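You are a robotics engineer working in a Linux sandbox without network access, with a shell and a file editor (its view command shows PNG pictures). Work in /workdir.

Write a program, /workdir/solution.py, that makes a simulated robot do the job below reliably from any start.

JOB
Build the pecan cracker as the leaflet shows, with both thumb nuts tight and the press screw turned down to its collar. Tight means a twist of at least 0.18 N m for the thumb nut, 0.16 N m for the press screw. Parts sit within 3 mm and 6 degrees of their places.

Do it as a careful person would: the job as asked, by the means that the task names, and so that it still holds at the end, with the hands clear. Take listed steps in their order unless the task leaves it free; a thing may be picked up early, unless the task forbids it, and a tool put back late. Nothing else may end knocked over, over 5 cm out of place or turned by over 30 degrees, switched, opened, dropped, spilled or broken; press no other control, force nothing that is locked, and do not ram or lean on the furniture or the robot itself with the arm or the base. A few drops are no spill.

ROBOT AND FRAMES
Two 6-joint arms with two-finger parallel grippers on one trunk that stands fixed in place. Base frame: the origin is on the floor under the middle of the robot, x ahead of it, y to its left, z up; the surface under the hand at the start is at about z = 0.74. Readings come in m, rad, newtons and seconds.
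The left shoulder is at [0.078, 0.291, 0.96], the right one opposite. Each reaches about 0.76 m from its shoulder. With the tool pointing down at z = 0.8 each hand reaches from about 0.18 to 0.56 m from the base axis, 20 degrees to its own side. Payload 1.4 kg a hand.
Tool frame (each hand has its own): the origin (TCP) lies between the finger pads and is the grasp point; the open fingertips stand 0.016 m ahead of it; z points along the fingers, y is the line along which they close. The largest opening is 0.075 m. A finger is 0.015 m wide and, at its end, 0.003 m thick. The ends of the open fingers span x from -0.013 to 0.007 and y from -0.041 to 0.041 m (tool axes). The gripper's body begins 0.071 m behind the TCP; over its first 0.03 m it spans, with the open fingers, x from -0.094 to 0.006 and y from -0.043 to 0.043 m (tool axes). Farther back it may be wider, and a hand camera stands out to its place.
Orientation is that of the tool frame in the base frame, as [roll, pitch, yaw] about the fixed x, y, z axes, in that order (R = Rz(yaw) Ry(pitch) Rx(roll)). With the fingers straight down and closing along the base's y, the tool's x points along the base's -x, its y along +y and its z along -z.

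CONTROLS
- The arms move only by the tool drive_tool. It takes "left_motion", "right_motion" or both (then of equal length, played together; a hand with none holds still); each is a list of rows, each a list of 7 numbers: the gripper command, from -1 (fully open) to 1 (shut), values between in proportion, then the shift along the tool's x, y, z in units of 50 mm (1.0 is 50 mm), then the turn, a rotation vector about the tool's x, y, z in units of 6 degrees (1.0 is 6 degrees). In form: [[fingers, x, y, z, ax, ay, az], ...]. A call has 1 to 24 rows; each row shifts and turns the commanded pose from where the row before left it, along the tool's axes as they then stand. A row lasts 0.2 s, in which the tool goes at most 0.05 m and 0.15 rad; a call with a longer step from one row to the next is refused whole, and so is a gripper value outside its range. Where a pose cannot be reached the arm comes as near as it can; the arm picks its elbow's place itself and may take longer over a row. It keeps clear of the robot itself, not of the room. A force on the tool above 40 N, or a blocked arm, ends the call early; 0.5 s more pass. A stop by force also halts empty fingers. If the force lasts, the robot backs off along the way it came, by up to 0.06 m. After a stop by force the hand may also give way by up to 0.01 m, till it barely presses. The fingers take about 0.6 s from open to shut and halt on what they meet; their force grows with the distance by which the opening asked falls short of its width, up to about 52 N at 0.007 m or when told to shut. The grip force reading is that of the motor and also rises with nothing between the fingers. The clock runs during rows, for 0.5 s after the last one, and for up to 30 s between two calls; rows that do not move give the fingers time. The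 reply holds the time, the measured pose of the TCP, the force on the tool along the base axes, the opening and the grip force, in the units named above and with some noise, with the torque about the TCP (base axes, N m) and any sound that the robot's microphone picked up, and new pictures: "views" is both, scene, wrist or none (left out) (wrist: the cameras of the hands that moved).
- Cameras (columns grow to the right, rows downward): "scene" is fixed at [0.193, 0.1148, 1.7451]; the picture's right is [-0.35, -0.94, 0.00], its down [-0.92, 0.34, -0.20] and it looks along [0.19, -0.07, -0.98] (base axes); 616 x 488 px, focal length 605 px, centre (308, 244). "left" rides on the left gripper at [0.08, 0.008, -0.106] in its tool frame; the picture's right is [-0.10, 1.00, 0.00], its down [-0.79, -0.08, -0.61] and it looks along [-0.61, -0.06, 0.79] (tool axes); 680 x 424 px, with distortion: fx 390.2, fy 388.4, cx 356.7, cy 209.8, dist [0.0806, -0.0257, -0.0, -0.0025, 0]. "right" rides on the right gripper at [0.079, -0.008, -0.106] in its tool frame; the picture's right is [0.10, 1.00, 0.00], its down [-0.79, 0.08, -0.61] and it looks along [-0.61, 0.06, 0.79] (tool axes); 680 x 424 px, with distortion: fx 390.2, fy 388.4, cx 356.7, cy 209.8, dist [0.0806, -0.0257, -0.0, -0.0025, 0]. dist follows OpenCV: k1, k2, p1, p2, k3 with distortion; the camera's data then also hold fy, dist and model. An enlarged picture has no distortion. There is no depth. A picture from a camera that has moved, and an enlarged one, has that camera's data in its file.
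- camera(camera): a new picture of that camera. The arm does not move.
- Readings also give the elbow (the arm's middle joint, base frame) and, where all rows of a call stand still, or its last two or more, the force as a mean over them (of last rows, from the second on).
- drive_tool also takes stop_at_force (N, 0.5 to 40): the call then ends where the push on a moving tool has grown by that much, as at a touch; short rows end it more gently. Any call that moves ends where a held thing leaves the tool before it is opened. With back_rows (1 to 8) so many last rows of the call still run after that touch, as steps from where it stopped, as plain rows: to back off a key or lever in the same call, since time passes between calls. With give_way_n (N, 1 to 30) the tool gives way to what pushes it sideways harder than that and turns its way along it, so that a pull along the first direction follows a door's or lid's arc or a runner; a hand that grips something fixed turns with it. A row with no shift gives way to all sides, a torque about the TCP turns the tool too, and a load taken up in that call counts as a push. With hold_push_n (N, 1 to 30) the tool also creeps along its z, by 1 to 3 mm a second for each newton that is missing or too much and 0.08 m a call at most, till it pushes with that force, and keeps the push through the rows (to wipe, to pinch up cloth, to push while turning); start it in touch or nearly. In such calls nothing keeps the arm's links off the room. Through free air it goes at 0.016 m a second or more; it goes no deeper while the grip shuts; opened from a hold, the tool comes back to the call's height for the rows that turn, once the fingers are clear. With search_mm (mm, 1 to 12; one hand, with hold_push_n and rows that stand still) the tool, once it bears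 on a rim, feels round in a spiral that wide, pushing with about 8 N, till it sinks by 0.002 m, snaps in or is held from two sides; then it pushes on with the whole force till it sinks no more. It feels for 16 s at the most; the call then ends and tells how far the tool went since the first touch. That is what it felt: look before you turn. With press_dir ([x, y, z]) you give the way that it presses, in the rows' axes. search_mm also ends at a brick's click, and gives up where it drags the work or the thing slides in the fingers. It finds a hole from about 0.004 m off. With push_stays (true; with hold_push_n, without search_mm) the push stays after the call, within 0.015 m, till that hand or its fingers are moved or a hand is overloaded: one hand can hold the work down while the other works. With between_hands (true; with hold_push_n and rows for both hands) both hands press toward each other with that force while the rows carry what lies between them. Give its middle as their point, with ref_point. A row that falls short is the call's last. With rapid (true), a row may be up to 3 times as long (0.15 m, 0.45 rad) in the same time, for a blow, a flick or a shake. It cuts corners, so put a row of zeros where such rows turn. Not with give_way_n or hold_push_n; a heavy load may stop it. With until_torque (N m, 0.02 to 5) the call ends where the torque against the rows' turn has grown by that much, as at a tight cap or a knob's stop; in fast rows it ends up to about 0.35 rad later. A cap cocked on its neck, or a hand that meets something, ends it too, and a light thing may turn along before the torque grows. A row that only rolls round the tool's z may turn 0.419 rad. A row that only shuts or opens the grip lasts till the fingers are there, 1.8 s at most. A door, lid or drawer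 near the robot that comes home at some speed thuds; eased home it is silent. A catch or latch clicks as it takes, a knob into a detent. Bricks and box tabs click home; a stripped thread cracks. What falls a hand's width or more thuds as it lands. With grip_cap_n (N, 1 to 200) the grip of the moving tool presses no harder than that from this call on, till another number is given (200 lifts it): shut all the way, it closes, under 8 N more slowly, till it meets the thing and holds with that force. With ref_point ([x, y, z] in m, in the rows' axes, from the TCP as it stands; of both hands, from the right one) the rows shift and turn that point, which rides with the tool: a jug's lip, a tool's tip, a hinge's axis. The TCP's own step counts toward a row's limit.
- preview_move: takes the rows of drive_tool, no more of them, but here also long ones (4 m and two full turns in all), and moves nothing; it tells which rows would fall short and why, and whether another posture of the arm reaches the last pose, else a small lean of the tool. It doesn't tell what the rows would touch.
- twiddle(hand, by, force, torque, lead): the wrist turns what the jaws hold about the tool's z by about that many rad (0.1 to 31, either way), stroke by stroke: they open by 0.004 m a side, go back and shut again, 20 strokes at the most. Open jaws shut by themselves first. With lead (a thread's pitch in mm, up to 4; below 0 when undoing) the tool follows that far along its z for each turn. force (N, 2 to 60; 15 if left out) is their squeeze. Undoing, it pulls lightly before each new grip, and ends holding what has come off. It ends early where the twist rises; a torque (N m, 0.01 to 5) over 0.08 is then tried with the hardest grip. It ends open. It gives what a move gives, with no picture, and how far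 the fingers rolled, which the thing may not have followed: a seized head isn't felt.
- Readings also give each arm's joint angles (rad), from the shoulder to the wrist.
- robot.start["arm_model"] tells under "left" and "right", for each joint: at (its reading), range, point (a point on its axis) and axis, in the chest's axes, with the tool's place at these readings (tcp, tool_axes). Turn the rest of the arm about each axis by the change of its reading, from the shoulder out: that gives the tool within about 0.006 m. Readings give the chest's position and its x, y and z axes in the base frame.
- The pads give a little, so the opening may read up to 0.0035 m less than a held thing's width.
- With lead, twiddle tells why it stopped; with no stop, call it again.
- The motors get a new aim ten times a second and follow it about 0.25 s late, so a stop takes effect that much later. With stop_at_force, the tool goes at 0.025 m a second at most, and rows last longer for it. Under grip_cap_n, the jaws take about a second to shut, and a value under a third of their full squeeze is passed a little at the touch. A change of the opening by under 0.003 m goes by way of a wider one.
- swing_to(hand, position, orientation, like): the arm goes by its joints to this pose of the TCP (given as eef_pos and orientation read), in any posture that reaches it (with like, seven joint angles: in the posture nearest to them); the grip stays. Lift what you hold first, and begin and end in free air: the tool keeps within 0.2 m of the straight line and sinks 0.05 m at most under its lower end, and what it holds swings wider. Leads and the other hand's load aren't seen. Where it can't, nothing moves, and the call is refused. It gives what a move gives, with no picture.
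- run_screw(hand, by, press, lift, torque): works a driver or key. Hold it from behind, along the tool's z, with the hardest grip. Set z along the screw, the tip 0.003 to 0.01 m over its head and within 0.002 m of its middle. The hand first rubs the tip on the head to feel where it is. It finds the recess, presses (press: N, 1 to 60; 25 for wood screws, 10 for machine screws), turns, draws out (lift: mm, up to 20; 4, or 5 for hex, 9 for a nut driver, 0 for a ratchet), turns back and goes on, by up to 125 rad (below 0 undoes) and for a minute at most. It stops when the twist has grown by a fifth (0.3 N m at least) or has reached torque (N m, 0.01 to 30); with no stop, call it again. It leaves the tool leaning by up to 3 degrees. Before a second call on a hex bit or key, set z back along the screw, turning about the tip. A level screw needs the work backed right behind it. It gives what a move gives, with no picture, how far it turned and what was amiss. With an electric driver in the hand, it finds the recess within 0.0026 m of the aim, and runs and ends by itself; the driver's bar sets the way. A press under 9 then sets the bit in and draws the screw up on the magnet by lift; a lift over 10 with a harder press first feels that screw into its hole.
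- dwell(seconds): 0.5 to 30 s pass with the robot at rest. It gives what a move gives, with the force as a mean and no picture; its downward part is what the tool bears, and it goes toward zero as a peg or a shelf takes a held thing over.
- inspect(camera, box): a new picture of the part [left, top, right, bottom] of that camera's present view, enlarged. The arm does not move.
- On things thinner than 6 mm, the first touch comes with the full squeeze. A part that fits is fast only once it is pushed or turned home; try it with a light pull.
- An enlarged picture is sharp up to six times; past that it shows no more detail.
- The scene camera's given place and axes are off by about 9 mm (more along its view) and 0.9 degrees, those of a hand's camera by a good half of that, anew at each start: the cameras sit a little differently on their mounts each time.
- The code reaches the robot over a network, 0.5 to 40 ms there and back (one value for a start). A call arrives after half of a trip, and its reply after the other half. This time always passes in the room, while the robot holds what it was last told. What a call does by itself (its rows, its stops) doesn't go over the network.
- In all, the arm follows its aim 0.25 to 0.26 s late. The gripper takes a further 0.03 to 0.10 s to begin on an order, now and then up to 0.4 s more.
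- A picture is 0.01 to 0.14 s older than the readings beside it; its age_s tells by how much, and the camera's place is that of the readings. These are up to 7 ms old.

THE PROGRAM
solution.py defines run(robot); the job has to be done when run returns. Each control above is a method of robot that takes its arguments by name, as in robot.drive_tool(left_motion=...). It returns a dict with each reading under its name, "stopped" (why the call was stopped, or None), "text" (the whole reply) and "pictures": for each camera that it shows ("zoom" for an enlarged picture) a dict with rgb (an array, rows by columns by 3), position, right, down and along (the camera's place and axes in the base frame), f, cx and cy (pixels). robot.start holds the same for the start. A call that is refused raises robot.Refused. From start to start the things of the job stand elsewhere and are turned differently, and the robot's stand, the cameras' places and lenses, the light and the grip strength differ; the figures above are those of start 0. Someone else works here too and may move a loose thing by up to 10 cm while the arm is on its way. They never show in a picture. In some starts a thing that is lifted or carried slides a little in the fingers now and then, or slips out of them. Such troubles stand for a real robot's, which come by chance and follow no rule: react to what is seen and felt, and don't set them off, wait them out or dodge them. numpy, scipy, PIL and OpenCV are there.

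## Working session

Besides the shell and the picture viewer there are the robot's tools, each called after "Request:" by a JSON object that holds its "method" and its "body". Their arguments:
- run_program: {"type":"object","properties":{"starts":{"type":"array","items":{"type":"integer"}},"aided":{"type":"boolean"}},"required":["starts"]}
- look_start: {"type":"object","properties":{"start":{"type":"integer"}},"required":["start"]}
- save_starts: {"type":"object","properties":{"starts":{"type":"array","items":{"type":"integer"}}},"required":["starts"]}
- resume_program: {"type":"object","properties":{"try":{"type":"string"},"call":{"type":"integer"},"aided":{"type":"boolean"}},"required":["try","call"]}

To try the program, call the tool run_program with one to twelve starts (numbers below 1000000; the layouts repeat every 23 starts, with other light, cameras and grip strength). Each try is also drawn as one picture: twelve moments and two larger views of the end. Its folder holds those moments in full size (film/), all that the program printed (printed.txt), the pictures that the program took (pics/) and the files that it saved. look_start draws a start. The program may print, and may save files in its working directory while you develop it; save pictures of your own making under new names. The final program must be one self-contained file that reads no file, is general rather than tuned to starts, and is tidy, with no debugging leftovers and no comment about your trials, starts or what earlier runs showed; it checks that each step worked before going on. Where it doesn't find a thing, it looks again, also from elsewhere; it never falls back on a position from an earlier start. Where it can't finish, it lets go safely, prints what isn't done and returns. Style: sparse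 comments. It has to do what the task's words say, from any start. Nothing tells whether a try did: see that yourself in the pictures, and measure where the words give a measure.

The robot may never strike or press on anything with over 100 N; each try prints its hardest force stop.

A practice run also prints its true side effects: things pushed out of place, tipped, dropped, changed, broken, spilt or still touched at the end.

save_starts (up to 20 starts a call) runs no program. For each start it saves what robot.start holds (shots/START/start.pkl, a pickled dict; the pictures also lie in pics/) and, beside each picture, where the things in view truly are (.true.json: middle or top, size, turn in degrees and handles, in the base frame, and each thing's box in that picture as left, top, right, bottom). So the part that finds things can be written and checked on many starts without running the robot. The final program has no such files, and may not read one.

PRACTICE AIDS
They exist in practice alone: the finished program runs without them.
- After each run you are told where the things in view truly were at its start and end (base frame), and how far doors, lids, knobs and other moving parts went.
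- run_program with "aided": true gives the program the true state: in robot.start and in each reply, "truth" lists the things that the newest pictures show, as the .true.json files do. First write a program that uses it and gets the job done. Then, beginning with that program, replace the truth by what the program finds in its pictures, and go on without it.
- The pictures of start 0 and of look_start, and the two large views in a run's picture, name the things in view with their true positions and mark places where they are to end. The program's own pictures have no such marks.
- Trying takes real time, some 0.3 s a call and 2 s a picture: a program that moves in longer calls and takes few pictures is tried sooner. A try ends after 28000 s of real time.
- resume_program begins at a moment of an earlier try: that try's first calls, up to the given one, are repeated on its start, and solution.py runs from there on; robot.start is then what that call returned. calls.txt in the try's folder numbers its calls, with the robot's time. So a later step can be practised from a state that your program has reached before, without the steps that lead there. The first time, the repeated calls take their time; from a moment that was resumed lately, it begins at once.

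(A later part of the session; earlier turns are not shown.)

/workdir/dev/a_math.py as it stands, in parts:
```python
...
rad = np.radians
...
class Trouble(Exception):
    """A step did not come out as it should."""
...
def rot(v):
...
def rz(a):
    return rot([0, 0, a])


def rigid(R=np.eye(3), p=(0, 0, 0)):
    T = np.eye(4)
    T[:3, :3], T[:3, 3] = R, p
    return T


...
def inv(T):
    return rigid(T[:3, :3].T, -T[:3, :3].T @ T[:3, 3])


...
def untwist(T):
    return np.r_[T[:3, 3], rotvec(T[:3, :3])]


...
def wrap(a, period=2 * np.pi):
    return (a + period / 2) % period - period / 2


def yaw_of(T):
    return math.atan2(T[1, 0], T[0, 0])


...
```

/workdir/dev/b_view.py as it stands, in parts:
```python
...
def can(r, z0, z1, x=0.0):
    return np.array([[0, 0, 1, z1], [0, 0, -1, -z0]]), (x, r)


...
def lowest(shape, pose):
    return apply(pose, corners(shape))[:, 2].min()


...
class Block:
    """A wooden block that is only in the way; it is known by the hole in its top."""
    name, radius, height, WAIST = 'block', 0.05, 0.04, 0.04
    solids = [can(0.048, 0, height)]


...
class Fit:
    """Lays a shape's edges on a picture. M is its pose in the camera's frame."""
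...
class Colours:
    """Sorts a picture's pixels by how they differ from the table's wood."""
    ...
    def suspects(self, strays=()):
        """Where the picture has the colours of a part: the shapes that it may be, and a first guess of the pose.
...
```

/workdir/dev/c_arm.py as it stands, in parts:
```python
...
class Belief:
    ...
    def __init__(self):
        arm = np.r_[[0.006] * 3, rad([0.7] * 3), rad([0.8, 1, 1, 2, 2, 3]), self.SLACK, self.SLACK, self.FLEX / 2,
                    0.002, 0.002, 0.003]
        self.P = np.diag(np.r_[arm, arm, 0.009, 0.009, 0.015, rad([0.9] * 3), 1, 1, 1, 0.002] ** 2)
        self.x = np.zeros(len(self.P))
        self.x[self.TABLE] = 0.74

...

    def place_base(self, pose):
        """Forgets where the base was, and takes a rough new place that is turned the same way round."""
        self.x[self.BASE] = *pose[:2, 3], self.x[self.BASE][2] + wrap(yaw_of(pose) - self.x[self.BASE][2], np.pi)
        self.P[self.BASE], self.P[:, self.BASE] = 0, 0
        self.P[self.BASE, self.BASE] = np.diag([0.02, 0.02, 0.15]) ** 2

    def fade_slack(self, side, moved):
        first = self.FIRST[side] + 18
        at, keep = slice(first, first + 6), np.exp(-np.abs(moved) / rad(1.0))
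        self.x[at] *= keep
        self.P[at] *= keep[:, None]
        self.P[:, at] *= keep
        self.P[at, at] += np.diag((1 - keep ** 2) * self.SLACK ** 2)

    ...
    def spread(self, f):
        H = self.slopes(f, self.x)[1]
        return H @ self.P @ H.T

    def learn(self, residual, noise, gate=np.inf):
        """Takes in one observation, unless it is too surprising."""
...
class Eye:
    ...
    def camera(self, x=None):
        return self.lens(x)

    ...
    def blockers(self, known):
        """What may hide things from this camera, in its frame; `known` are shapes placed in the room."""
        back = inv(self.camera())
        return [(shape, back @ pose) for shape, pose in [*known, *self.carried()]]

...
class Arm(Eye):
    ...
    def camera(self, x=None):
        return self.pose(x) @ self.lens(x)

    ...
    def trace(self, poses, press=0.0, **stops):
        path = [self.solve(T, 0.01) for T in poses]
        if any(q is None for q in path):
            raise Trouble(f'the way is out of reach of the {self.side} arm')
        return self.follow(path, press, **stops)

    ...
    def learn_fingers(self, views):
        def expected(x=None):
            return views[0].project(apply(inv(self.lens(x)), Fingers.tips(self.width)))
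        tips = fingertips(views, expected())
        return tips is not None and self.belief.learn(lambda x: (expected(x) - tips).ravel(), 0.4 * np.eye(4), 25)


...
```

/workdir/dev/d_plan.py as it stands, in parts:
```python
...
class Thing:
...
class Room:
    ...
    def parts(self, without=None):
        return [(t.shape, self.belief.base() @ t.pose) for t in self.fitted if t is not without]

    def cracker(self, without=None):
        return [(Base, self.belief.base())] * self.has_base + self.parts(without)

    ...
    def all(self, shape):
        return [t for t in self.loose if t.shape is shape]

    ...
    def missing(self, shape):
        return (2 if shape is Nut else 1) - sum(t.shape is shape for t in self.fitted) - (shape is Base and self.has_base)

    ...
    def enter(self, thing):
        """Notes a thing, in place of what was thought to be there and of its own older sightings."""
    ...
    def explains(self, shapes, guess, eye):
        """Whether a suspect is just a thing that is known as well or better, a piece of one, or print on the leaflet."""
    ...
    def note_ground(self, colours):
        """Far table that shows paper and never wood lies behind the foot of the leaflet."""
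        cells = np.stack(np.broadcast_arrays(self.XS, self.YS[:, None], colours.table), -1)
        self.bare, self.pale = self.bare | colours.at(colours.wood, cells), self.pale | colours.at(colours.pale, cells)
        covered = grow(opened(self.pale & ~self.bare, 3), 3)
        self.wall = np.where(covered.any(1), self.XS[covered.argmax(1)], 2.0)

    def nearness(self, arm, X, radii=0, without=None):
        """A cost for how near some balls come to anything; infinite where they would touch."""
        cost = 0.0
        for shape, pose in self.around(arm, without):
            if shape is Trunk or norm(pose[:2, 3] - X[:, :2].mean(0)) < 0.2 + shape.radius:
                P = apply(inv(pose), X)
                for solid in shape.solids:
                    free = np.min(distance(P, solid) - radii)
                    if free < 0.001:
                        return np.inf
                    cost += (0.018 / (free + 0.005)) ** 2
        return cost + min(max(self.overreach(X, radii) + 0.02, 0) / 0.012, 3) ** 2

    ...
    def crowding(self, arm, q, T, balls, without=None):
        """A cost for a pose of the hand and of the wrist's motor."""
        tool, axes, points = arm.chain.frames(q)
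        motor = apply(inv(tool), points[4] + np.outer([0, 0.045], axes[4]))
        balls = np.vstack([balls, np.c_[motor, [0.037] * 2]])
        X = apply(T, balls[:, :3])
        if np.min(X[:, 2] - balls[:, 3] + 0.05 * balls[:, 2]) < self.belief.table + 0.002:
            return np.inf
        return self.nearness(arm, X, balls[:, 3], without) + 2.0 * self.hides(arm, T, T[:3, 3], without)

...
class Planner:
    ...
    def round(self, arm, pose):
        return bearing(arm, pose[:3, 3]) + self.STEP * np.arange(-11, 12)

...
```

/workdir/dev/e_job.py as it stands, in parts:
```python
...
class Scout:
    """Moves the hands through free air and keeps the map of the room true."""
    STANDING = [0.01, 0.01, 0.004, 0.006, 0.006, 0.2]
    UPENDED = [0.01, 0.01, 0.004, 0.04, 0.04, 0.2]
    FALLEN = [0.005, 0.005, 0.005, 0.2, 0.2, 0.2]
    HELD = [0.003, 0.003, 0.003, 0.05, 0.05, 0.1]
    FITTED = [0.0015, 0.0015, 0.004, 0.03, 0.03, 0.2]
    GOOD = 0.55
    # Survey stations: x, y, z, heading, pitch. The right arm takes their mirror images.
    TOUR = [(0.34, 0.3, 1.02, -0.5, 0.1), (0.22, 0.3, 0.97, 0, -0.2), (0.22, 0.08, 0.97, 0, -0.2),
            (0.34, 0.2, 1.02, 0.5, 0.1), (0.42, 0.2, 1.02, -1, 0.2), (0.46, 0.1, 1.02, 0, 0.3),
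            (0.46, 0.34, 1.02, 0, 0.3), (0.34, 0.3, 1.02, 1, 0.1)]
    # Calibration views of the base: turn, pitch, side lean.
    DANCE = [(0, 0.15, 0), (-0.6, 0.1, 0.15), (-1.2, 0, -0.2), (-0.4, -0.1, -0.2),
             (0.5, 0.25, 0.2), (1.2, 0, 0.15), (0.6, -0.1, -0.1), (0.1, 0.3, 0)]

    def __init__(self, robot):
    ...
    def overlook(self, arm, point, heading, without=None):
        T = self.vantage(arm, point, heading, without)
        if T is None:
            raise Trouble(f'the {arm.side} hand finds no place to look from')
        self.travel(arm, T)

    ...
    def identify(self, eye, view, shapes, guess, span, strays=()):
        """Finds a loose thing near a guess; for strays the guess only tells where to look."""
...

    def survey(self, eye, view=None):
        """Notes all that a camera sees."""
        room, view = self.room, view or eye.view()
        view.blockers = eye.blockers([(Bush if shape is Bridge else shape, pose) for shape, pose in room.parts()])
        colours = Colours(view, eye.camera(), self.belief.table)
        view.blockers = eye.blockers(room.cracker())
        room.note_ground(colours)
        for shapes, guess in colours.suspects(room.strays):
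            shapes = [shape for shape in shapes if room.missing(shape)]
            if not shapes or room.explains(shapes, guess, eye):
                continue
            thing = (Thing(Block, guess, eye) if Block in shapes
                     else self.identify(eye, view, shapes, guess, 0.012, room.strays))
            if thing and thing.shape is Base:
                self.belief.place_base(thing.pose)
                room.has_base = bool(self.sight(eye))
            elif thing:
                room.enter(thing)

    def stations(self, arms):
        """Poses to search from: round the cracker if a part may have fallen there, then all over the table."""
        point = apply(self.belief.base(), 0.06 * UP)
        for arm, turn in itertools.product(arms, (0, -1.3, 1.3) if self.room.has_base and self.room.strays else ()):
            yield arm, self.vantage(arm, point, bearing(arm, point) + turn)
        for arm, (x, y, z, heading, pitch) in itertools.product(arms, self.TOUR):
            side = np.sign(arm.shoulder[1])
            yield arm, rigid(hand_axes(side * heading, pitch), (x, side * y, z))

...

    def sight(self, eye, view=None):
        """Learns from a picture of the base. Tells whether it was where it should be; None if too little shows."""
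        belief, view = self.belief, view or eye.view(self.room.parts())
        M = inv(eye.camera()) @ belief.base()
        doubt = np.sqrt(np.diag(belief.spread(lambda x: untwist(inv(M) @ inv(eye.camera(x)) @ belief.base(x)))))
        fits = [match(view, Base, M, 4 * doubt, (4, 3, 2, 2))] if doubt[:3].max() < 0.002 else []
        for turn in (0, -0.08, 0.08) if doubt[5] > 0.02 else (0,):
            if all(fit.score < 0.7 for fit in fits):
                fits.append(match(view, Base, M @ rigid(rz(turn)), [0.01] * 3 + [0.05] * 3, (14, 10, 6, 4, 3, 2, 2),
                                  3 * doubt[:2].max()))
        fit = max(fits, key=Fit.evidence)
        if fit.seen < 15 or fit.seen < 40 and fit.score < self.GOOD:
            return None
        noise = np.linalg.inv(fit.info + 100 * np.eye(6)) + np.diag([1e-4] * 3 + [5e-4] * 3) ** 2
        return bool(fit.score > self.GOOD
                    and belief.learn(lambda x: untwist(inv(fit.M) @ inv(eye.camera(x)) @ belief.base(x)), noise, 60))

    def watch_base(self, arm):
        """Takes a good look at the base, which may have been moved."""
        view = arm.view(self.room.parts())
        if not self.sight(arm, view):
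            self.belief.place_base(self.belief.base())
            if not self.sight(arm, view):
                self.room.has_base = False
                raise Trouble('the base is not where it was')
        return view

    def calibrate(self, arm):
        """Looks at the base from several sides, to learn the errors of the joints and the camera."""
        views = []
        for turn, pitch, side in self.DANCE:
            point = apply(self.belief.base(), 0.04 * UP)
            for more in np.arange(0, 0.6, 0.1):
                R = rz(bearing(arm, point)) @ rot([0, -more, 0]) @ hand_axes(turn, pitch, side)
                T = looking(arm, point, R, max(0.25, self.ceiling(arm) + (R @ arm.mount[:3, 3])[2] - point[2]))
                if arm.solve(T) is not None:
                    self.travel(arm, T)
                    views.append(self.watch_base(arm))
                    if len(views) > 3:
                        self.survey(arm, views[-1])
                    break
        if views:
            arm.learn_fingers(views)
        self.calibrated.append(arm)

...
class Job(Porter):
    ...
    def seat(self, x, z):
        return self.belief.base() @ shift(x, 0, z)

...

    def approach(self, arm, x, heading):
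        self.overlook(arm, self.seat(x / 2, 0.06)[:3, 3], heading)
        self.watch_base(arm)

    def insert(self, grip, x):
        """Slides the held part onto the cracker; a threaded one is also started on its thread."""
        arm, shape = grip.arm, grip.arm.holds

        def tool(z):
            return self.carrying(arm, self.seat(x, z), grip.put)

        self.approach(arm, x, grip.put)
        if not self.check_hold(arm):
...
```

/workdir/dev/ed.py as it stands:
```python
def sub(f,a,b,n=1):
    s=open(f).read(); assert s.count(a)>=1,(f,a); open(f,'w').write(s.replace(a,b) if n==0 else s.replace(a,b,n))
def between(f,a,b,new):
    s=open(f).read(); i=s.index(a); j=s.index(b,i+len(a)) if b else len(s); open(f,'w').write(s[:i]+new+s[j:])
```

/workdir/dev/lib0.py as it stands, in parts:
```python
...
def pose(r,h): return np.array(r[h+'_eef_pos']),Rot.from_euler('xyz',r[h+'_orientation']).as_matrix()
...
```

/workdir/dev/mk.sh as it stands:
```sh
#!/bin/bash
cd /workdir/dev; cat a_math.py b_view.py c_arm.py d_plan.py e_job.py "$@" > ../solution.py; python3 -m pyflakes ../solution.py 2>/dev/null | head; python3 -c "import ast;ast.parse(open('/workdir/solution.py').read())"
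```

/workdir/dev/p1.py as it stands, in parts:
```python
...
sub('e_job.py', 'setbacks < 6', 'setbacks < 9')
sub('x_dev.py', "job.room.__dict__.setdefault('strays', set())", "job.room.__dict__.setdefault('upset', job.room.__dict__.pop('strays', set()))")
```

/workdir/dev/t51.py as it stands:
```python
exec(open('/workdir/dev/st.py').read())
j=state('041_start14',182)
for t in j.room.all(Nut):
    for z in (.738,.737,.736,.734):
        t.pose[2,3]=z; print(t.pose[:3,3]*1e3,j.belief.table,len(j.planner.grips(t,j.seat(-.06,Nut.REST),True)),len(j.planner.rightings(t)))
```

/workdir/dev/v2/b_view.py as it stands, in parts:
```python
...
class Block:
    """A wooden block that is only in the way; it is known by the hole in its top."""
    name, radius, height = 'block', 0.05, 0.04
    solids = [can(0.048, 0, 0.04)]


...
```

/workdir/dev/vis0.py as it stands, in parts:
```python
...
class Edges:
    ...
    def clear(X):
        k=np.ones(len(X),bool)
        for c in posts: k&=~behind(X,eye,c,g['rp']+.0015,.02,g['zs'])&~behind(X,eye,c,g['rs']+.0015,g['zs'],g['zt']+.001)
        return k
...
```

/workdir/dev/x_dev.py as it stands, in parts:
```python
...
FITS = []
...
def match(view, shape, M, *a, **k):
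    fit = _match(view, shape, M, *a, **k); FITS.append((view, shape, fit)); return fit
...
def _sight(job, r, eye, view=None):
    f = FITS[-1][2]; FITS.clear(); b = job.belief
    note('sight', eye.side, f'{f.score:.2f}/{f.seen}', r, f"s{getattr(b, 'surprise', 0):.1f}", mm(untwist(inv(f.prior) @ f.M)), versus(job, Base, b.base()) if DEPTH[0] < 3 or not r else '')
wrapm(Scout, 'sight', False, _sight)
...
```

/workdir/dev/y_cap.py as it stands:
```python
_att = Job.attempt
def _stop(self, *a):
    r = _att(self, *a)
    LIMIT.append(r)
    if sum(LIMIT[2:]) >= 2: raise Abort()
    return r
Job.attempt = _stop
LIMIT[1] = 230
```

```bash
cd /workdir/dev; python3 - <<'E'
from ed import *
sub('d_plan.py','''        """A cost for a pose of the hand and of the wrist's motor."""''','''        """A cost for a pose of the hand and of the wrist's motor. The table is no higher than the thing to be taken."""''')
sub('d_plan.py','''        if np.min(X[:, 2] - balls[:, 3] + 0.05 * balls[:, 2]) < self.belief.table + 0.002:''',
'''        level = min(self.belief.table, lowest(without.shape, without.pose) if without in self.loose else np.inf)
        if np.min(X[:, 2] - balls[:, 3] + 0.05 * balls[:, 2]) < level + 0.002:''')
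sub('d_plan.py','''                    if free < 0.001:
                        return np.inf
                    cost += (0.018 / (free + 0.005)) ** 2''','''                    if free < (-Block.CORNERS if shape is Block else 0.001):
                        return np.inf
                    cost += (0.018 / (max(free, 0) + 0.005)) ** 2 - 3000 * min(free, 0)''')
sub('b_view.py','''    name, radius, height, WAIST = 'block', 0.05, 0.04, 0.04
    solids = [can(0.048, 0, height)]''','''    name, radius, height = 'block', 0.05, 0.04
    WAIST, CORNERS = height, 0.012
    solids = [can(0.036 + CORNERS, 0, height)]''')
sub('a_math.py','''        self.P = np.diag(np.r_[arm, arm, 0.009, 0.009, 0.015, rad([0.9] * 3), 1, 1, 1, 0.002] ** 2)
        self.x = np.zeros(len(self.P))
''','''        self.doubt = np.r_[arm, arm, 0.009, 0.009, 0.015, rad([0.9] * 3), 0.02, 0.02, 0.15, 0.002]
        self.x, self.P = np.zeros(len(self.doubt)), np.diag(self.doubt ** 2)
''')
between('a_math.py','    def place_base(','    def fade_slack','''    def reset(self, at, values):
        self.x[at], self.P[at], self.P[:, at] = values, 0, 0
        self.P[at, at] = np.diag(self.doubt[at] ** 2)

    def forget(self, side):
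        self.reset(slice(self.FIRST[side], self.FIRST[side] + 33), 0)

    def place_base(self, pose):
        """Forgets where the base was, and takes a rough new place that is turned the same way round."""
        yaw = self.x[self.BASE][2]
        self.reset(self.BASE, (*pose[:2, 3], yaw + wrap(yaw_of(pose) - yaw, np.pi)))

''')
between('e_job.py','    def survey(self','    def stations(','''    def survey(self, eye, view=None):
        """Notes all that a camera sees. Without the base to go by, a hand's camera looks only for that."""
        room, view = self.room, view or eye.view()
        adrift = eye in self.arms and not room.has_base
        view.blockers = eye.blockers([(Bush if shape is Bridge else shape, pose) for shape, pose in room.parts()])
        colours = Colours(view, eye.camera(), self.belief.table)
        view.blockers = eye.blockers(room.cracker())
        if not adrift:
            room.note_ground(colours)
        for shapes, guess in colours.suspects(room.strays):
            shapes = [shape for shape in shapes if room.missing(shape) and (shape is Base or not adrift)]
            if not shapes or room.explains(shapes, guess, eye):
                continue
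            if Base in shapes:
                self.belief.place_base(guess)
                room.has_base = bool(self.sight(eye))
            elif Block in shapes:
                room.enter(Thing(Block, guess, eye))
            elif thing := self.identify(eye, view, shapes, guess, 0.012, room.strays):
                room.enter(thing)

''')
between('e_job.py','    def sight(self','    def watch_base(','''    def fit_base(self, view, camera, doubt):
        """The best fit of the base; the more its pose or the camera's is in doubt, the wider the search."""
        base = self.belief.base()
        fits = [match(view, Base, inv(camera) @ base, 4 * doubt, (4, 3, 2, 2))] if doubt[:3].max() < 0.002 else []
        tilts, turns = ((0, -0.07, 0.07) if d > self.VAGUE else (0,) for d in (doubt[3:5].max(), doubt[5]))
        for a, b, c in sorted(itertools.product(tilts, tilts, turns), key=norm):
            if all(fit.score < (0.7 if len(turns) == 1 else 0.8) for fit in fits):
                start = inv(rigid(rot([a, b, 0]) @ camera[:3, :3], camera[:3, 3])) @ base @ rigid(rz(c))
                fits.append(match(view, Base, start, [0.01] * 3 + [0.05] * 3, (14, 10, 6, 4, 3, 2, 2), 3 * doubt[:2].max()))
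        return max(fits, key=Fit.evidence)

    def sight(self, eye, view=None):
        """Learns from a picture of the base. Tells whether it was where it should be; None if too little shows."""
        belief, view = self.belief, view or eye.view(self.room.parts())

        def miss(M):
            return lambda x: untwist(inv(M) @ inv(eye.camera(x)) @ belief.base(x))

        doubt = np.sqrt(np.diag(belief.spread(miss(inv(eye.camera()) @ belief.base()))))
        fit = self.fit_base(view, eye.camera(), doubt)
        if fit.seen < (60 if doubt[5] > self.VAGUE else 15 if fit.score > self.GOOD else 40):
            return None
        noise = np.linalg.inv(fit.info + 100 * np.eye(6)) + np.diag([1e-4] * 3 + [5e-4] * 3) ** 2
        if doubt[3:5].max() > self.VAGUE and fit.score < 0.78:
            noise += np.diag(doubt / 2) ** 2
        return bool(fit.score > self.GOOD and belief.learn(miss(fit.M), noise, 60))

''')
sub('e_job.py',"    GOOD = 0.55\n","    GOOD, VAGUE = 0.55, 0.02\n")
sub('e_job.py','''                self.room.has_base = False
                raise''','''                self.room.has_base = False
                if arm not in self.calibrated:
                    self.belief.forget(arm.side)
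                raise''')
sub('x_dev.py',"f = FITS[-1][2]; FITS.clear(); b = job.belief","f = max((x[2] for x in FITS if x[1] is Base), key=Fit.evidence); n = len(FITS); FITS.clear(); b = job.belief")
sub('x_dev.py','''f"s{getattr(b, 'surprise', 0):.1f}"''',"f'n{n}'")
E
python3 t51.py; python3 --version; sed -n '/def watch_base/,/def calibrate/p' e_job.py; grep -h "sight" ../runs/03[0278]*/trace.txt | awk '$1>=56{split($4,a,"/"); print a[1], a[2], $5}' | sort -n | awk '{c[$3]++; if($3!="True" && n++<30) printf "%s/%s/%s ",$1,$2,$3} END{print ""; for(k in c) print k,c[k]}'
```

```text
[ 525.41 -322.    738.  ] 0.7399978387272341 384 181
[ 525.41 -322.    737.  ] 0.7399978387272341 384 181
[ 525.41 -322.    736.  ] 0.7399978387272341 384 181
[ 525.41 -322.    734.  ] 0.7399978387272341 384 181
[507.7   10.63 738.  ] 0.7399978387272341 520 167
[507.7   10.63 737.  ] 0.7399978387272341 520 167
[507.7   10.63 736.  ] 0.7399978387272341 520 170
[507.7   10.63 734.  ] 0.7399978387272341 520 169
Python 3.13.15
    def watch_base(self, arm):
        """Takes a good look at the base, which may have been moved."""
        view = arm.view(self.room.parts())
        if not self.sight(arm, view):
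            self.belief.place_base(self.belief.base())
            if not self.sight(arm, view):
                self.room.has_base = False
                raise Trouble('the base is not where it was')
        return view

    def calibrate(self, arm):
0.00/0/None 0.00/0/None 0.00/0/None 0.00/0/None 0.00/0/None 0.00/0/None 0.00/0/None 0.18/124/False 0.43/288/False 0.43/288/False 0.44/18/None 0.50/12/None 0.52/242/False 0.52/256/False 0.58/12/None 0.58/12/None 0.83/12/None 0.92/12/None 0.92/12/None 0.93/14/None 0.93/14/None 1.00/1/None 1.00/1/None 1.00/10/None 1.00/12/None 1.00/12/None 1.00/13/None 1.00/13/None 1.00/14/None 1.00/14/None 
True 644
None 37
False 5Traceback (most recent call last):
  File "<stdin>", line 15, in <module>
  File "/workdir/dev/ed.py", line 2, in sub
    s=open(f).read(); assert s.count(a)>=1,(f,a); open(f,'w').write(s.replace(a,b) if n==0 else s.replace(a,b,n))
                             ^^^^^^^^^^^^^
AssertionError: ('a_math.py', '        self.P = np.diag(np.r_[arm, arm, 0.009, 0.009, 0.015, rad([0.9] * 3), 1, 1, 1, 0.002] ** 2)\n        self.x = np.zeros(len(self.P))\n')
```

```bash
cd /workdir/dev; python3 - <<'E'
from ed import *
sub('c_arm.py','''        self.P = np.diag(np.r_[arm, arm, 0.009, 0.009, 0.015, rad([0.9] * 3), 1, 1, 1, 0.002] ** 2)
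        self.x = np.zeros(len(self.P))
''','''        self.doubt = np.r_[arm, arm, 0.009, 0.009, 0.015, rad([0.9] * 3), 0.02, 0.02, 0.15, 0.002]
        self.x, self.P = np.zeros(len(self.doubt)), np.diag(self.doubt ** 2)
''')
between('c_arm.py','    def place_base(','    def fade_slack','''    def reset(self, at, values):
        self.x[at], self.P[at], self.P[:, at] = values, 0, 0
        self.P[at, at] = np.diag(self.doubt[at] ** 2)

    def forget(self, side):
        self.reset(slice(self.FIRST[side], self.FIRST[side] + 33), 0)

    def place_base(self, pose):
        """Forgets where the base was, and takes a rough new place that is turned the same way round."""
        yaw = self.x[self.BASE][2]
        self.reset(self.BASE, (*pose[:2, 3], yaw + wrap(yaw_of(pose) - yaw, np.pi)))

''')
between('e_job.py','    def survey(self','    def stations(','''    def survey(self, eye, view=None):
        """Notes all that a camera sees. Without the base to go by, a hand's camera looks only for that."""
        room, view = self.room, view or eye.view()
        adrift = eye in self.arms and not room.has_base
        view.blockers = eye.blockers([(Bush if shape is Bridge else shape, pose) for shape, pose in room.parts()])
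        colours = Colours(view, eye.camera(), self.belief.table)
        view.blockers = eye.blockers(room.cracker())
        if not adrift:
            room.note_ground(colours)
        for shapes, guess in colours.suspects(room.strays):
            shapes = [shape for shape in shapes if room.missing(shape) and (shape is Base or not adrift)]
            if not shapes or room.explains(shapes, guess, eye):
                continue
            if Base in shapes:
                self.belief.place_base(guess)
                room.has_base = bool(self.sight(eye))
            elif Block in shapes:
                room.enter(Thing(Block, guess, eye))
            elif thing := self.identify(eye, view, shapes, guess, 0.012, room.strays):
                room.enter(thing)

''')
between('e_job.py','    def sight(self','    def watch_base(','''    def fit_base(self, view, camera, doubt):
        """The best fit of the base; the more its pose or the camera's is in doubt, the wider the search."""
        base = self.belief.base()
        fits = [match(view, Base, inv(camera) @ base, 4 * doubt, (4, 3, 2, 2))] if doubt[:3].max() < 0.002 else []
        tilts, turns = ((0, -0.07, 0.07) if d > self.VAGUE else (0,) for d in (doubt[3:5].max(), doubt[5]))
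        for a, b, c in sorted(itertools.product(tilts, tilts, turns), key=norm):
            if all(fit.score < (0.7 if len(turns) == 1 else 0.8) for fit in fits):
                start = inv(rigid(rot([a, b, 0]) @ camera[:3, :3], camera[:3, 3])) @ base @ rigid(rz(c))
                fits.append(match(view, Base, start, [0.01] * 3 + [0.05] * 3, (14, 10, 6, 4, 3, 2, 2), 3 * doubt[:2].max()))
        return max(fits, key=Fit.evidence)

    def sight(self, eye, view=None):
        """Learns from a picture of the base. Tells whether it was where it should be; None if too little shows."""
        belief, view = self.belief, view or eye.view(self.room.parts())

        def miss(M):
            return lambda x: untwist(inv(M) @ inv(eye.camera(x)) @ belief.base(x))

        doubt = np.sqrt(np.diag(belief.spread(miss(inv(eye.camera()) @ belief.base()))))
        fit = self.fit_base(view, eye.camera(), doubt)
        if fit.seen < (60 if doubt[5] > self.VAGUE else 15 if fit.score > self.GOOD else 40):
            return None
        noise = np.linalg.inv(fit.info + 100 * np.eye(6)) + np.diag([1e-4] * 3 + [5e-4] * 3) ** 2
        if doubt[3:5].max() > self.VAGUE and fit.score < 0.78:
            noise += np.diag(doubt / 2) ** 2
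        return bool(fit.score > self.GOOD and belief.learn(miss(fit.M), noise, 60))

''')
sub('e_job.py',"    GOOD = 0.55\n","    GOOD, VAGUE = 0.55, 0.02\n")
sub('e_job.py','''                self.room.has_base = False
                raise''','''                self.room.has_base = False
                if arm not in self.calibrated:
                    self.belief.forget(arm.side)
                raise''')
sub('x_dev.py',"f = FITS[-1][2]; FITS.clear(); b = job.belief","f = max((x[2] for x in FITS if x[1] is Base), key=Fit.evidence); n = len(FITS); FITS.clear(); b = job.belief")
sub('x_dev.py','''f"s{getattr(b, 'surprise', 0):.1f}"''',"f'n{n}'")
E
grep -B3 -A3 -h "sight.*False" ../runs/03[0278]*/trace.txt | awk '$1>=56' | sed -E 's/ +/ /g' | cut -c1-150
```

```text
 73 sight right 0.90/306 True s5.7 [-1.24 0.38 -1.03 0.04 0.22 -0. ] | cracker base err [ 0.43 1.06 -0.35] tilt 0 yaw 0.4
 75 exam right Cup:0.93/94 Cup:1.00/94 OK [488.87 -23.11 884.37] d [ 0.04 0.93 -0.04 -0.06 0.53 -0.01] | anvil cup err [ 1.13 3.23 -1.64] tilt 2 yaw -
 77 trace 9 True [-2.1 -2.46 41.81 -0.55 0.51] h66 lag [-0.37 1.08 -1.06 -1.23 -0.71 -0.38] F [-10.3, -5.7, -0.7] T [-0.03, 0.07, -0.12] w 26.8/53.4
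 78 sight right 0.52/256 False s5.7 [-1.62 -0.89 -1.51 0.21 0.19 0. ] | cracker base err [ 0.43 1.06 -0.35] tilt 0 yaw 0.4
 78 TROUBLE the base is not where it was
 78 recover left True
 78 recover right True
 82 sight right 0.89/303 True s1.9 [-0.88 -0.38 -0.68 -0. 0.06 0.07] | cracker base err [ 0.22 0.74 -0.18] tilt 0 yaw 0.3
 84 exam right Cup:0.94/94 Cup:0.97/94 OK [486.26 -23.07 884.98] d [-0.03 0.06 -0.02 0.26 0.29 -0.01] | anvil cup err [ 0.64 3.23 -2.03] tilt 2 yaw 0.
 86 trace 9 True [-1.36 -4.38 41.07 -0.87 0.81] h66 lag [ 0.04 0.55 -0.31 -1.98 -0.93 -0.35] F [-10.4, -7.3, -2.0] T [-0.1, 0.06, -0.02] w 26.8/53.4
 87 sight right 0.52/242 False s1.9 [-1.73 -0.62 -0.73 0.33 0.31 -0.05] | cracker base err [ 0.22 0.74 -0.18] tilt 0 yaw 0.3
 87 TROUBLE the base is not where it was
 87 recover left True
 87 recover right True
 171 overlook left . 0.409
 174 sight left 0.97/86 True s2.0 [0.86 0.08 0.65 0. 0.01 0.01] | cracker base err [-7.06 -2.01 0.04] tilt 0 yaw -0.2
 176 exam left Bridge:0.81/196 Bridge:0.80/196 OK [451.11 26.78 882.39] d [ 0.52 0.3 -1.47 0.07 0.24 0.26] | cracker bridge err [-6.92 -1.92 -0.66] ti
 179 sight left 0.18/124 False s2.0 [ 0.03 0.05 -0.16 0.02 0.01 0. ] | cracker base err [-7.06 -2.01 0.04] tilt 0 yaw -0.2
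 179 TROUBLE the base is not where it was
 179 recover left True
 181 recover right True
 56 exam scene Screw:0.55/148 Screw:0.37/155 NO [ 710.65 -325.9 739.24] d [-17.52 14.05 -0.53 -0.06 0.07 52.5 ] | oak block err [255.67 -35.85 16.74] 
 57 exam scene Screw:0.37/130 Screw:0.15/141 NO [318.94 554.26 739.46] d [-11.44 -6.31 -0.32 -0.03 -0.02 29.87] | berry sprig err [-219.08 -51.72 -9.0
 57 calibrate left
 60 sight left 0.43/288 False s0.2 [ 0.25 0.4 -2.09 -0.29 2.39 -1.68] | cracker base err [ 4.31 -4.15 0.26] tilt 0 yaw -0.5
 60 sight left 0.43/288 False s0.2 [ 0.25 0.4 -2.09 -0.29 2.39 -1.68] | cracker base err [ 4.31 -4.15 0.26] tilt 0 yaw -0.5
 60 TROUBLE the base is not where it was
 60 recover left False
 62 recover right False
```

```bash
cd /workdir/dev; grep -l "0.52/256" ../runs/*/trace.txt; grep -l "0.18/124" ../runs/*/trace.txt; for f in ../runs/03[0278]*/trace.txt ../runs/041*4/trace.txt; do echo -n "$(basename $(dirname $f)): "; awk '$2=="insert"{on=1; printf "| "} $2=="tighten"||$2=="check_seat"||$2=="mount"{on=0} on&&$2=="sight"{printf "%s ",substr($4,2)}' $f; echo; done | cut -c1-260
```

```text
../runs/030_start10/trace.txt
../runs/030_start8/trace.txt
030_start1: | .93/282 .89/242 .88/216 .86/207 .87/217 | .96/107 .87/165 .88/163 .90/156 .89/155 | .85/115 .82/44 .95/37 .94/35 | .91/130 .92/93 .94/93 .92/88 .92/88 | .90/81 .00/14 .00/17 .00/15 
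030_start10: | .90/306 .52/256 | .89/303 .52/242 | .91/306 .82/236 .81/200 .84/227 | .92/86 .95/114 .94/130 .90/132 .91/130 | .94/94 | .90/100 
030_start4: | .96/203 .76/176 .77/146 .74/145 .74/141 
030_start5: | .92/293 .85/254 .88/229 .89/226 .87/231 | .89/144 .91/159 .94/171 .93/144 .92/152 | .95/101 .97/92 .98/84 .00/74 | .93/81 .94/54 .83/54 .88/52 | .89/82 .80/30 .81/31 .76/34 
030_start6: | .87/293 .82/238 .86/196 .85/223 .85/223 | .92/131 .85/195 .88/201 .87/185 | .89/133 .86/128 .88/122 .88/120 | .92/159 .00/19 .71/17 .71/17 .58/12 | .90/153 .89/19 .50/12 .58/12 | .91/154 .77/31 .86/21 .81/21 | .85/78 .00/0 .00/0 .00/0 
030_start8: | .86/197 .70/164 .67/136 .64/143 .72/147 | .93/87 | .96/73 | .97/70 | .97/86 .18/124 | .98/83 | .96/91 | .95/100 
032_start10: | .81/207 .76/169 .73/160 .74/157 .71/152 | .93/40 .97/87 .94/84 .98/85 | .92/157 .86/149 .90/152 .89/151 .90/153 | .91/147 .67/21 .93/14 .63/19 .44/18 | .92/96 .00/0 .00/1 .00/1 
032_start4: | .89/292 .83/243 .87/207 .83/229 | .95/122 .89/149 .91/163 .87/140 .89/140 | .80/105 .85/123 .92/112 .92/106 | .94/160 .78/37 .86/28 .85/26 .85/27 | .92/76 .00/19 .96/23 .96/25 
032_start8: | .84/195 .72/166 .66/128 .77/146 .73/147 | .00/28 .91/56 .87/55 .91/57 .95/58 | .93/95 .85/40 .00/36 .97/39 .00/42 | .90/144 .86/126 .90/153 .91/150 .94/151 | .96/98 .00/0 .00/5 .00/2 
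037_start25: | .88/201 .83/177 .80/154 .71/165 | .92/140 .94/194 .95/190 .94/194 .93/192 | .95/172 .95/139 .95/130 .95/131 | .91/136 .78/67 .86/58 .87/60 | .95/97 .00/14 .00/23 .00/23 
037_start26: | .91/294 .91/244 .85/229 .84/228 | | .89/112 .83/129 .83/125 .86/116 | | | .82/159 .82/133 .84/127 .89/134 .90/132 | .83/77 .00/82 .00/70 .97/73 | .88/138 .90/51 .87/54 .88/57 
037_start32: | .93/277 .87/236 .86/204 .88/226 .85/226 | .91/22 .91/56 .80/51 .85/62 .90/61 | | .85/67 .96/23 .76/29 .84/25 .89/27 | .86/87 .94/93 .93/90 .92/89 .93/98 | .92/119 .00/33 .00/36 .00/35 
037_start34: | .95/290 .82/215 .72/180 .69/202 .77/206 | .89/117 .79/117 .91/109 .89/102 .94/104 | .87/126 .86/50 .96/48 .95/43 | 
038_start26: | .91/293 .90/246 .86/228 .84/225 | .88/123 .82/126 .83/132 .85/125 | .81/161 .88/131 .90/134 .91/131 .91/133 | .87/77 .00/88 .00/76 .99/70 .99/69 | .89/138 .00/43 .00/43 .00/44 
038_start32: | .93/284 .88/228 .88/193 .86/222 .87/223 | .82/33 .90/58 .85/59 .91/65 | .87/151 .93/41 .00/30 .00/19 | .89/85 .92/113 .94/99 .93/96 | .91/119 .00/31 .00/34 .00/33 
038_start34: | .84/194 .72/144 | | .85/195 .73/166 .71/140 .65/170 | .94/103 .76/84 .90/86 .76/68 .76/70 | .87/132 .88/49 .98/48 .91/44 | .90/153 .93/125 .90/140 .90/135 | .93/100 .94/16 .96/24 .00/27 
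041_start14: | .92/294 .90/245 .83/205 .85/227 .86/230 | .94/115 .95/137 .93/139 .93/135 | .92/140 .93/147 .91/147 .93/147 
```

```bash
cd /workdir/dev; python3 - <<'E'
from ed import *
sub('e_job.py','''Tells whether it was where it should be; None if too little shows."""''','''Tells whether it was where it should be; None if that is unclear."""''')
sub('e_job.py','''        if fit.seen < (60 if doubt[5] > self.VAGUE else 15 if fit.score > self.GOOD else 40):
''','''        if fit.seen < (60 if doubt[5] > self.VAGUE else 15 if fit.score > self.GOOD else 40) or 0.4 < fit.score <= self.GOOD:
''')
between('e_job.py','    def watch_base(','    def calibrate(','''    def watch_base(self, arm):
        """Takes a good look at the base, which may have been moved. Returns the picture, or None if it is unclear."""
        view = arm.view(self.room.parts())
        there = self.sight(arm, view)
        if there is False:
            self.belief.place_base(self.belief.base())
            if not self.sight(arm, view):
                self.lose_base(arm)
        return None if there is None else view

    def lose_base(self, arm):
        self.room.has_base = False
        if arm not in self.calibrated:
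            self.belief.forget(arm.side)
        raise Trouble('the base is not where it was')

''')
between('e_job.py','''                    views.append(self.watch_base(arm))''','''        self.calibrated.append(arm)''','''                    if view := self.watch_base(arm):
                        views.append(view)
                        if len(views) > 3:
                            self.survey(arm, view)
                    break
        if len(views) < 2:
            self.lose_base(arm)
        arm.learn_fingers(views)
''')
between('e_job.py','    def approach(','    def insert(','''    def approach(self, arm, x, heading):
        for turn in (0, -0.6, 0.6):
            self.overlook(arm, self.seat(x / 2, 0.06)[:3, 3], heading + turn)
            if self.watch_base(arm):
                return
        self.lose_base(arm)

''')
E
python3 - <<'E'
import glob,re,collections
ctx=collections.defaultdict(list)
for f in sorted(glob.glob('/workdir/runs/03[0278]*/trace.txt')+glob.glob('/workdir/runs/041*4/trace.txt')):
    c='start';k=0;nd=0
    for l in open(f):
        w=l.split()
        if len(w)<2: continue
        if w[1] in('confirm','pick','insert','check_seat','tighten','set_aside','calibrate','fetch'): c=w[1];k=0
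        if w[1]=='exam':
            k+=1
            m=re.search(r'(\w+):([\d.]+)/(\d+) (OK|NO)',l)
            if m and (c in('pick','insert','check_seat','tighten') or c=='confirm' and k==1): ctx[c,min(k,2 if c!='tighten' else 1),m[1]].append((float(m[2])*min(int(m[3])/45,1),f.split('/')[3][1:].replace('_start','/')+'@'+w[0]))
for k in sorted(ctx): v=sorted(ctx[k]); print(k,len(v),' '.join(f'{a:.2f}({b})' for a,b in v[:4]),f'med {v[len(v)//2][0]:.2f}')
E
for f in ../runs/03[0278]*/trace.txt ../runs/041*4/trace.txt; do grep -h fingers $f | awk '{printf "%s%s ",$3,$4}'; done
```

```text
('check_seat', 1, 'Bridge') 14 0.74(30/6@151) 0.75(37/32@197) 0.76(37/26@170) 0.76(38/26@145) med 0.83
('check_seat', 1, 'Cup') 17 0.76(30/10@111) 0.78(30/4@103) 0.82(30/5@109) 0.82(37/34@109) med 0.92
('check_seat', 2, 'Cup') 2 0.94(30/8@105) 0.97(32/10@117) med 0.97
('confirm', 1, 'Bridge') 39 0.35(30/1@155) 0.58(30/8@211) 0.58(30/8@216) 0.59(30/10@187) med 0.85
('confirm', 1, 'Cup') 25 0.89(38/34@60) 0.91(37/34@58) 0.95(30/6@61) 0.95(32/8@75) med 0.98
('confirm', 1, 'Nut') 43 0.45(37/34@503) 0.56(37/34@572) 0.59(30/6@360) 0.60(37/32@386) med 0.93
('confirm', 1, 'Screw') 15 0.89(38/34@675) 0.91(32/4@630) 0.91(32/8@653) 0.92(30/6@644) med 0.94
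('insert', 1, 'Bridge') 23 0.77(30/8@140) 0.78(30/6@130) 0.79(30/8@128) 0.79(30/8@185) med 0.85
('insert', 1, 'Cup') 20 0.80(37/34@80) 0.93(41/14@83) 0.96(37/32@120) 0.97(30/10@84) med 0.99
('insert', 1, 'Nut') 28 0.51(30/6@388) 0.52(30/6@414) 0.82(30/1@223) 0.84(38/32@395) med 0.90
('insert', 1, 'Screw') 12 0.68(30/6@667) 0.78(32/10@744) 0.89(32/8@675) 0.92(30/1@568) med 0.95
('insert', 2, 'Bridge') 15 0.67(38/26@130) 0.80(30/6@136) 0.81(37/26@153) 0.83(30/1@184) med 0.89
('insert', 2, 'Cup') 13 0.63(37/25@86) 0.76(37/34@86) 0.80(38/34@213) 0.99(30/6@88) med 1.00
('insert', 2, 'Nut') 30 0.55(30/6@395) 0.60(30/6@389) 0.60(30/6@415) 0.60(30/6@421) med 0.90
('insert', 2, 'Screw') 12 0.79(30/6@673) 0.88(32/10@750) 0.91(32/8@681) 0.91(37/32@648) med 0.94
('pick', 1, 'Bridge') 21 0.35(41/14@122) 0.51(30/10@194) 0.53(30/10@219) 0.65(30/6@116) med 0.90
('pick', 1, 'Cup') 20 0.97(32/10@81) 0.97(32/8@82) 0.97(38/34@169) 0.98(30/1@111) med 1.00
('pick', 1, 'Nut') 36 0.77(37/32@427) 0.79(37/32@235) 0.84(30/6@457) 0.87(37/32@467) med 0.92
('pick', 1, 'Screw') 15 0.87(38/34@645) 0.90(32/10@691) 0.91(30/5@518) 0.91(32/4@637) med 0.93
('pick', 2, 'Bridge') 18 0.66(37/26@111) 0.66(37/26@138) 0.67(38/26@115) 0.69(30/6@120) med 0.91
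('pick', 2, 'Cup') 18 0.93(38/34@88) 0.97(32/4@87) 0.97(38/34@172) 0.98(30/10@66) med 0.99
('pick', 2, 'Nut') 34 0.19(30/6@345) 0.79(37/32@433) 0.83(32/10@379) 0.84(37/34@363) med 0.90
('pick', 2, 'Screw') 13 0.77(32/10@735) 0.86(38/34@649) 0.87(30/6@656) 0.87(32/10@694) med 0.92
('tighten', 1, 'Nut') 184 0.85(30/6@499) 0.85(32/10@419) 0.86(30/1@263) 0.86(37/26@319) med 0.92
('tighten', 1, 'Screw') 88 0.87(30/1@768) 0.89(30/1@596) 0.90(37/25@655) 0.91(30/6@816) med 0.96
True8 True8 True8 True8 True8 True8 True8 True8 True8 True8 True8 True8 thebridge True8 True8 True8 True8 True8 True8 True8 True5 True8 True8 True8 True8 True8 True8 True8 True8 True8 True8 True8 True8 True8 True8 
```

```bash
cd /workdir; ls; ls dev; wc -l dev/[a-e]_*.py dev/x_dev.py dev/y_cap.py; cat dev/mk.sh; nproc
```

```text
dev
pics
runs
shots
solution.py
start0
a_math.py
b_view.py
b_view_v1.py
c_arm.py
cal.pkl
d_plan.py
data.py
dbg.py
e1.py
e10.py
e11.py
e12.py
e13.py
e14.py
e15.py
e16.py
e17.py
e18.py
e19.py
e2.py
e20.py
e21.py
e22.py
e3.py
e4.py
e5.py
e6.py
e7.py
e8.py
e9.py
e_job.py
ed.py
ex.py
kin0.py
lay.py
layouts.pkl
ld.py
lib0.py
lib1.py
mk.sh
mont.py
old_b_view.py
old_c_arm.py
p1.py
p2.py
p3.py
p4.py
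p5.py
p6.py
plot.py
st.py
t1.py
t10.py
t11.py
t12.py
t13.py
t14.py
t15.py
t16.py
t17.py
t18.py
t19.py
t2.py
t20.py
t21.py
t22.py
t23.py
t24.py
t25.py
t26.py
t27.py
t28.py
t29.py
t3.py
t30.py
t31.py
t32.py
t33.py
t34.py
t35.py
t36.py
t37.py
t38.py
t4.py
t40.py
t41.py
t42.py
t43.py
t44.py
t45.py
t46.py
t47.py
t48.py
t49.py
t5.py
t50.py
t51.py
t52.py
t53.py
t6.py
t7.py
t8.py
t9.py
tr.sh
v1
v2
v3
v4
v5
v6
v7
vis0.py
ws.py
x_dev.py
y_cap.py
y_drop.py
y_exp.py
y_upend.py
   161 dev/a_math.py
   576 dev/b_view.py
   476 dev/b_view_v1.py
   378 dev/c_arm.py
   354 dev/d_plan.py
   601 dev/e_job.py
   124 dev/x_dev.py
     8 dev/y_cap.py
  2678 total
#!/bin/bash
cd /workdir/dev; cat a_math.py b_view.py c_arm.py d_plan.py e_job.py "$@" > ../solution.py; python3 -m pyflakes ../solution.py 2>/dev/null | head; python3 -c "import ast;ast.parse(open('/workdir/solution.py').read())"
2
```

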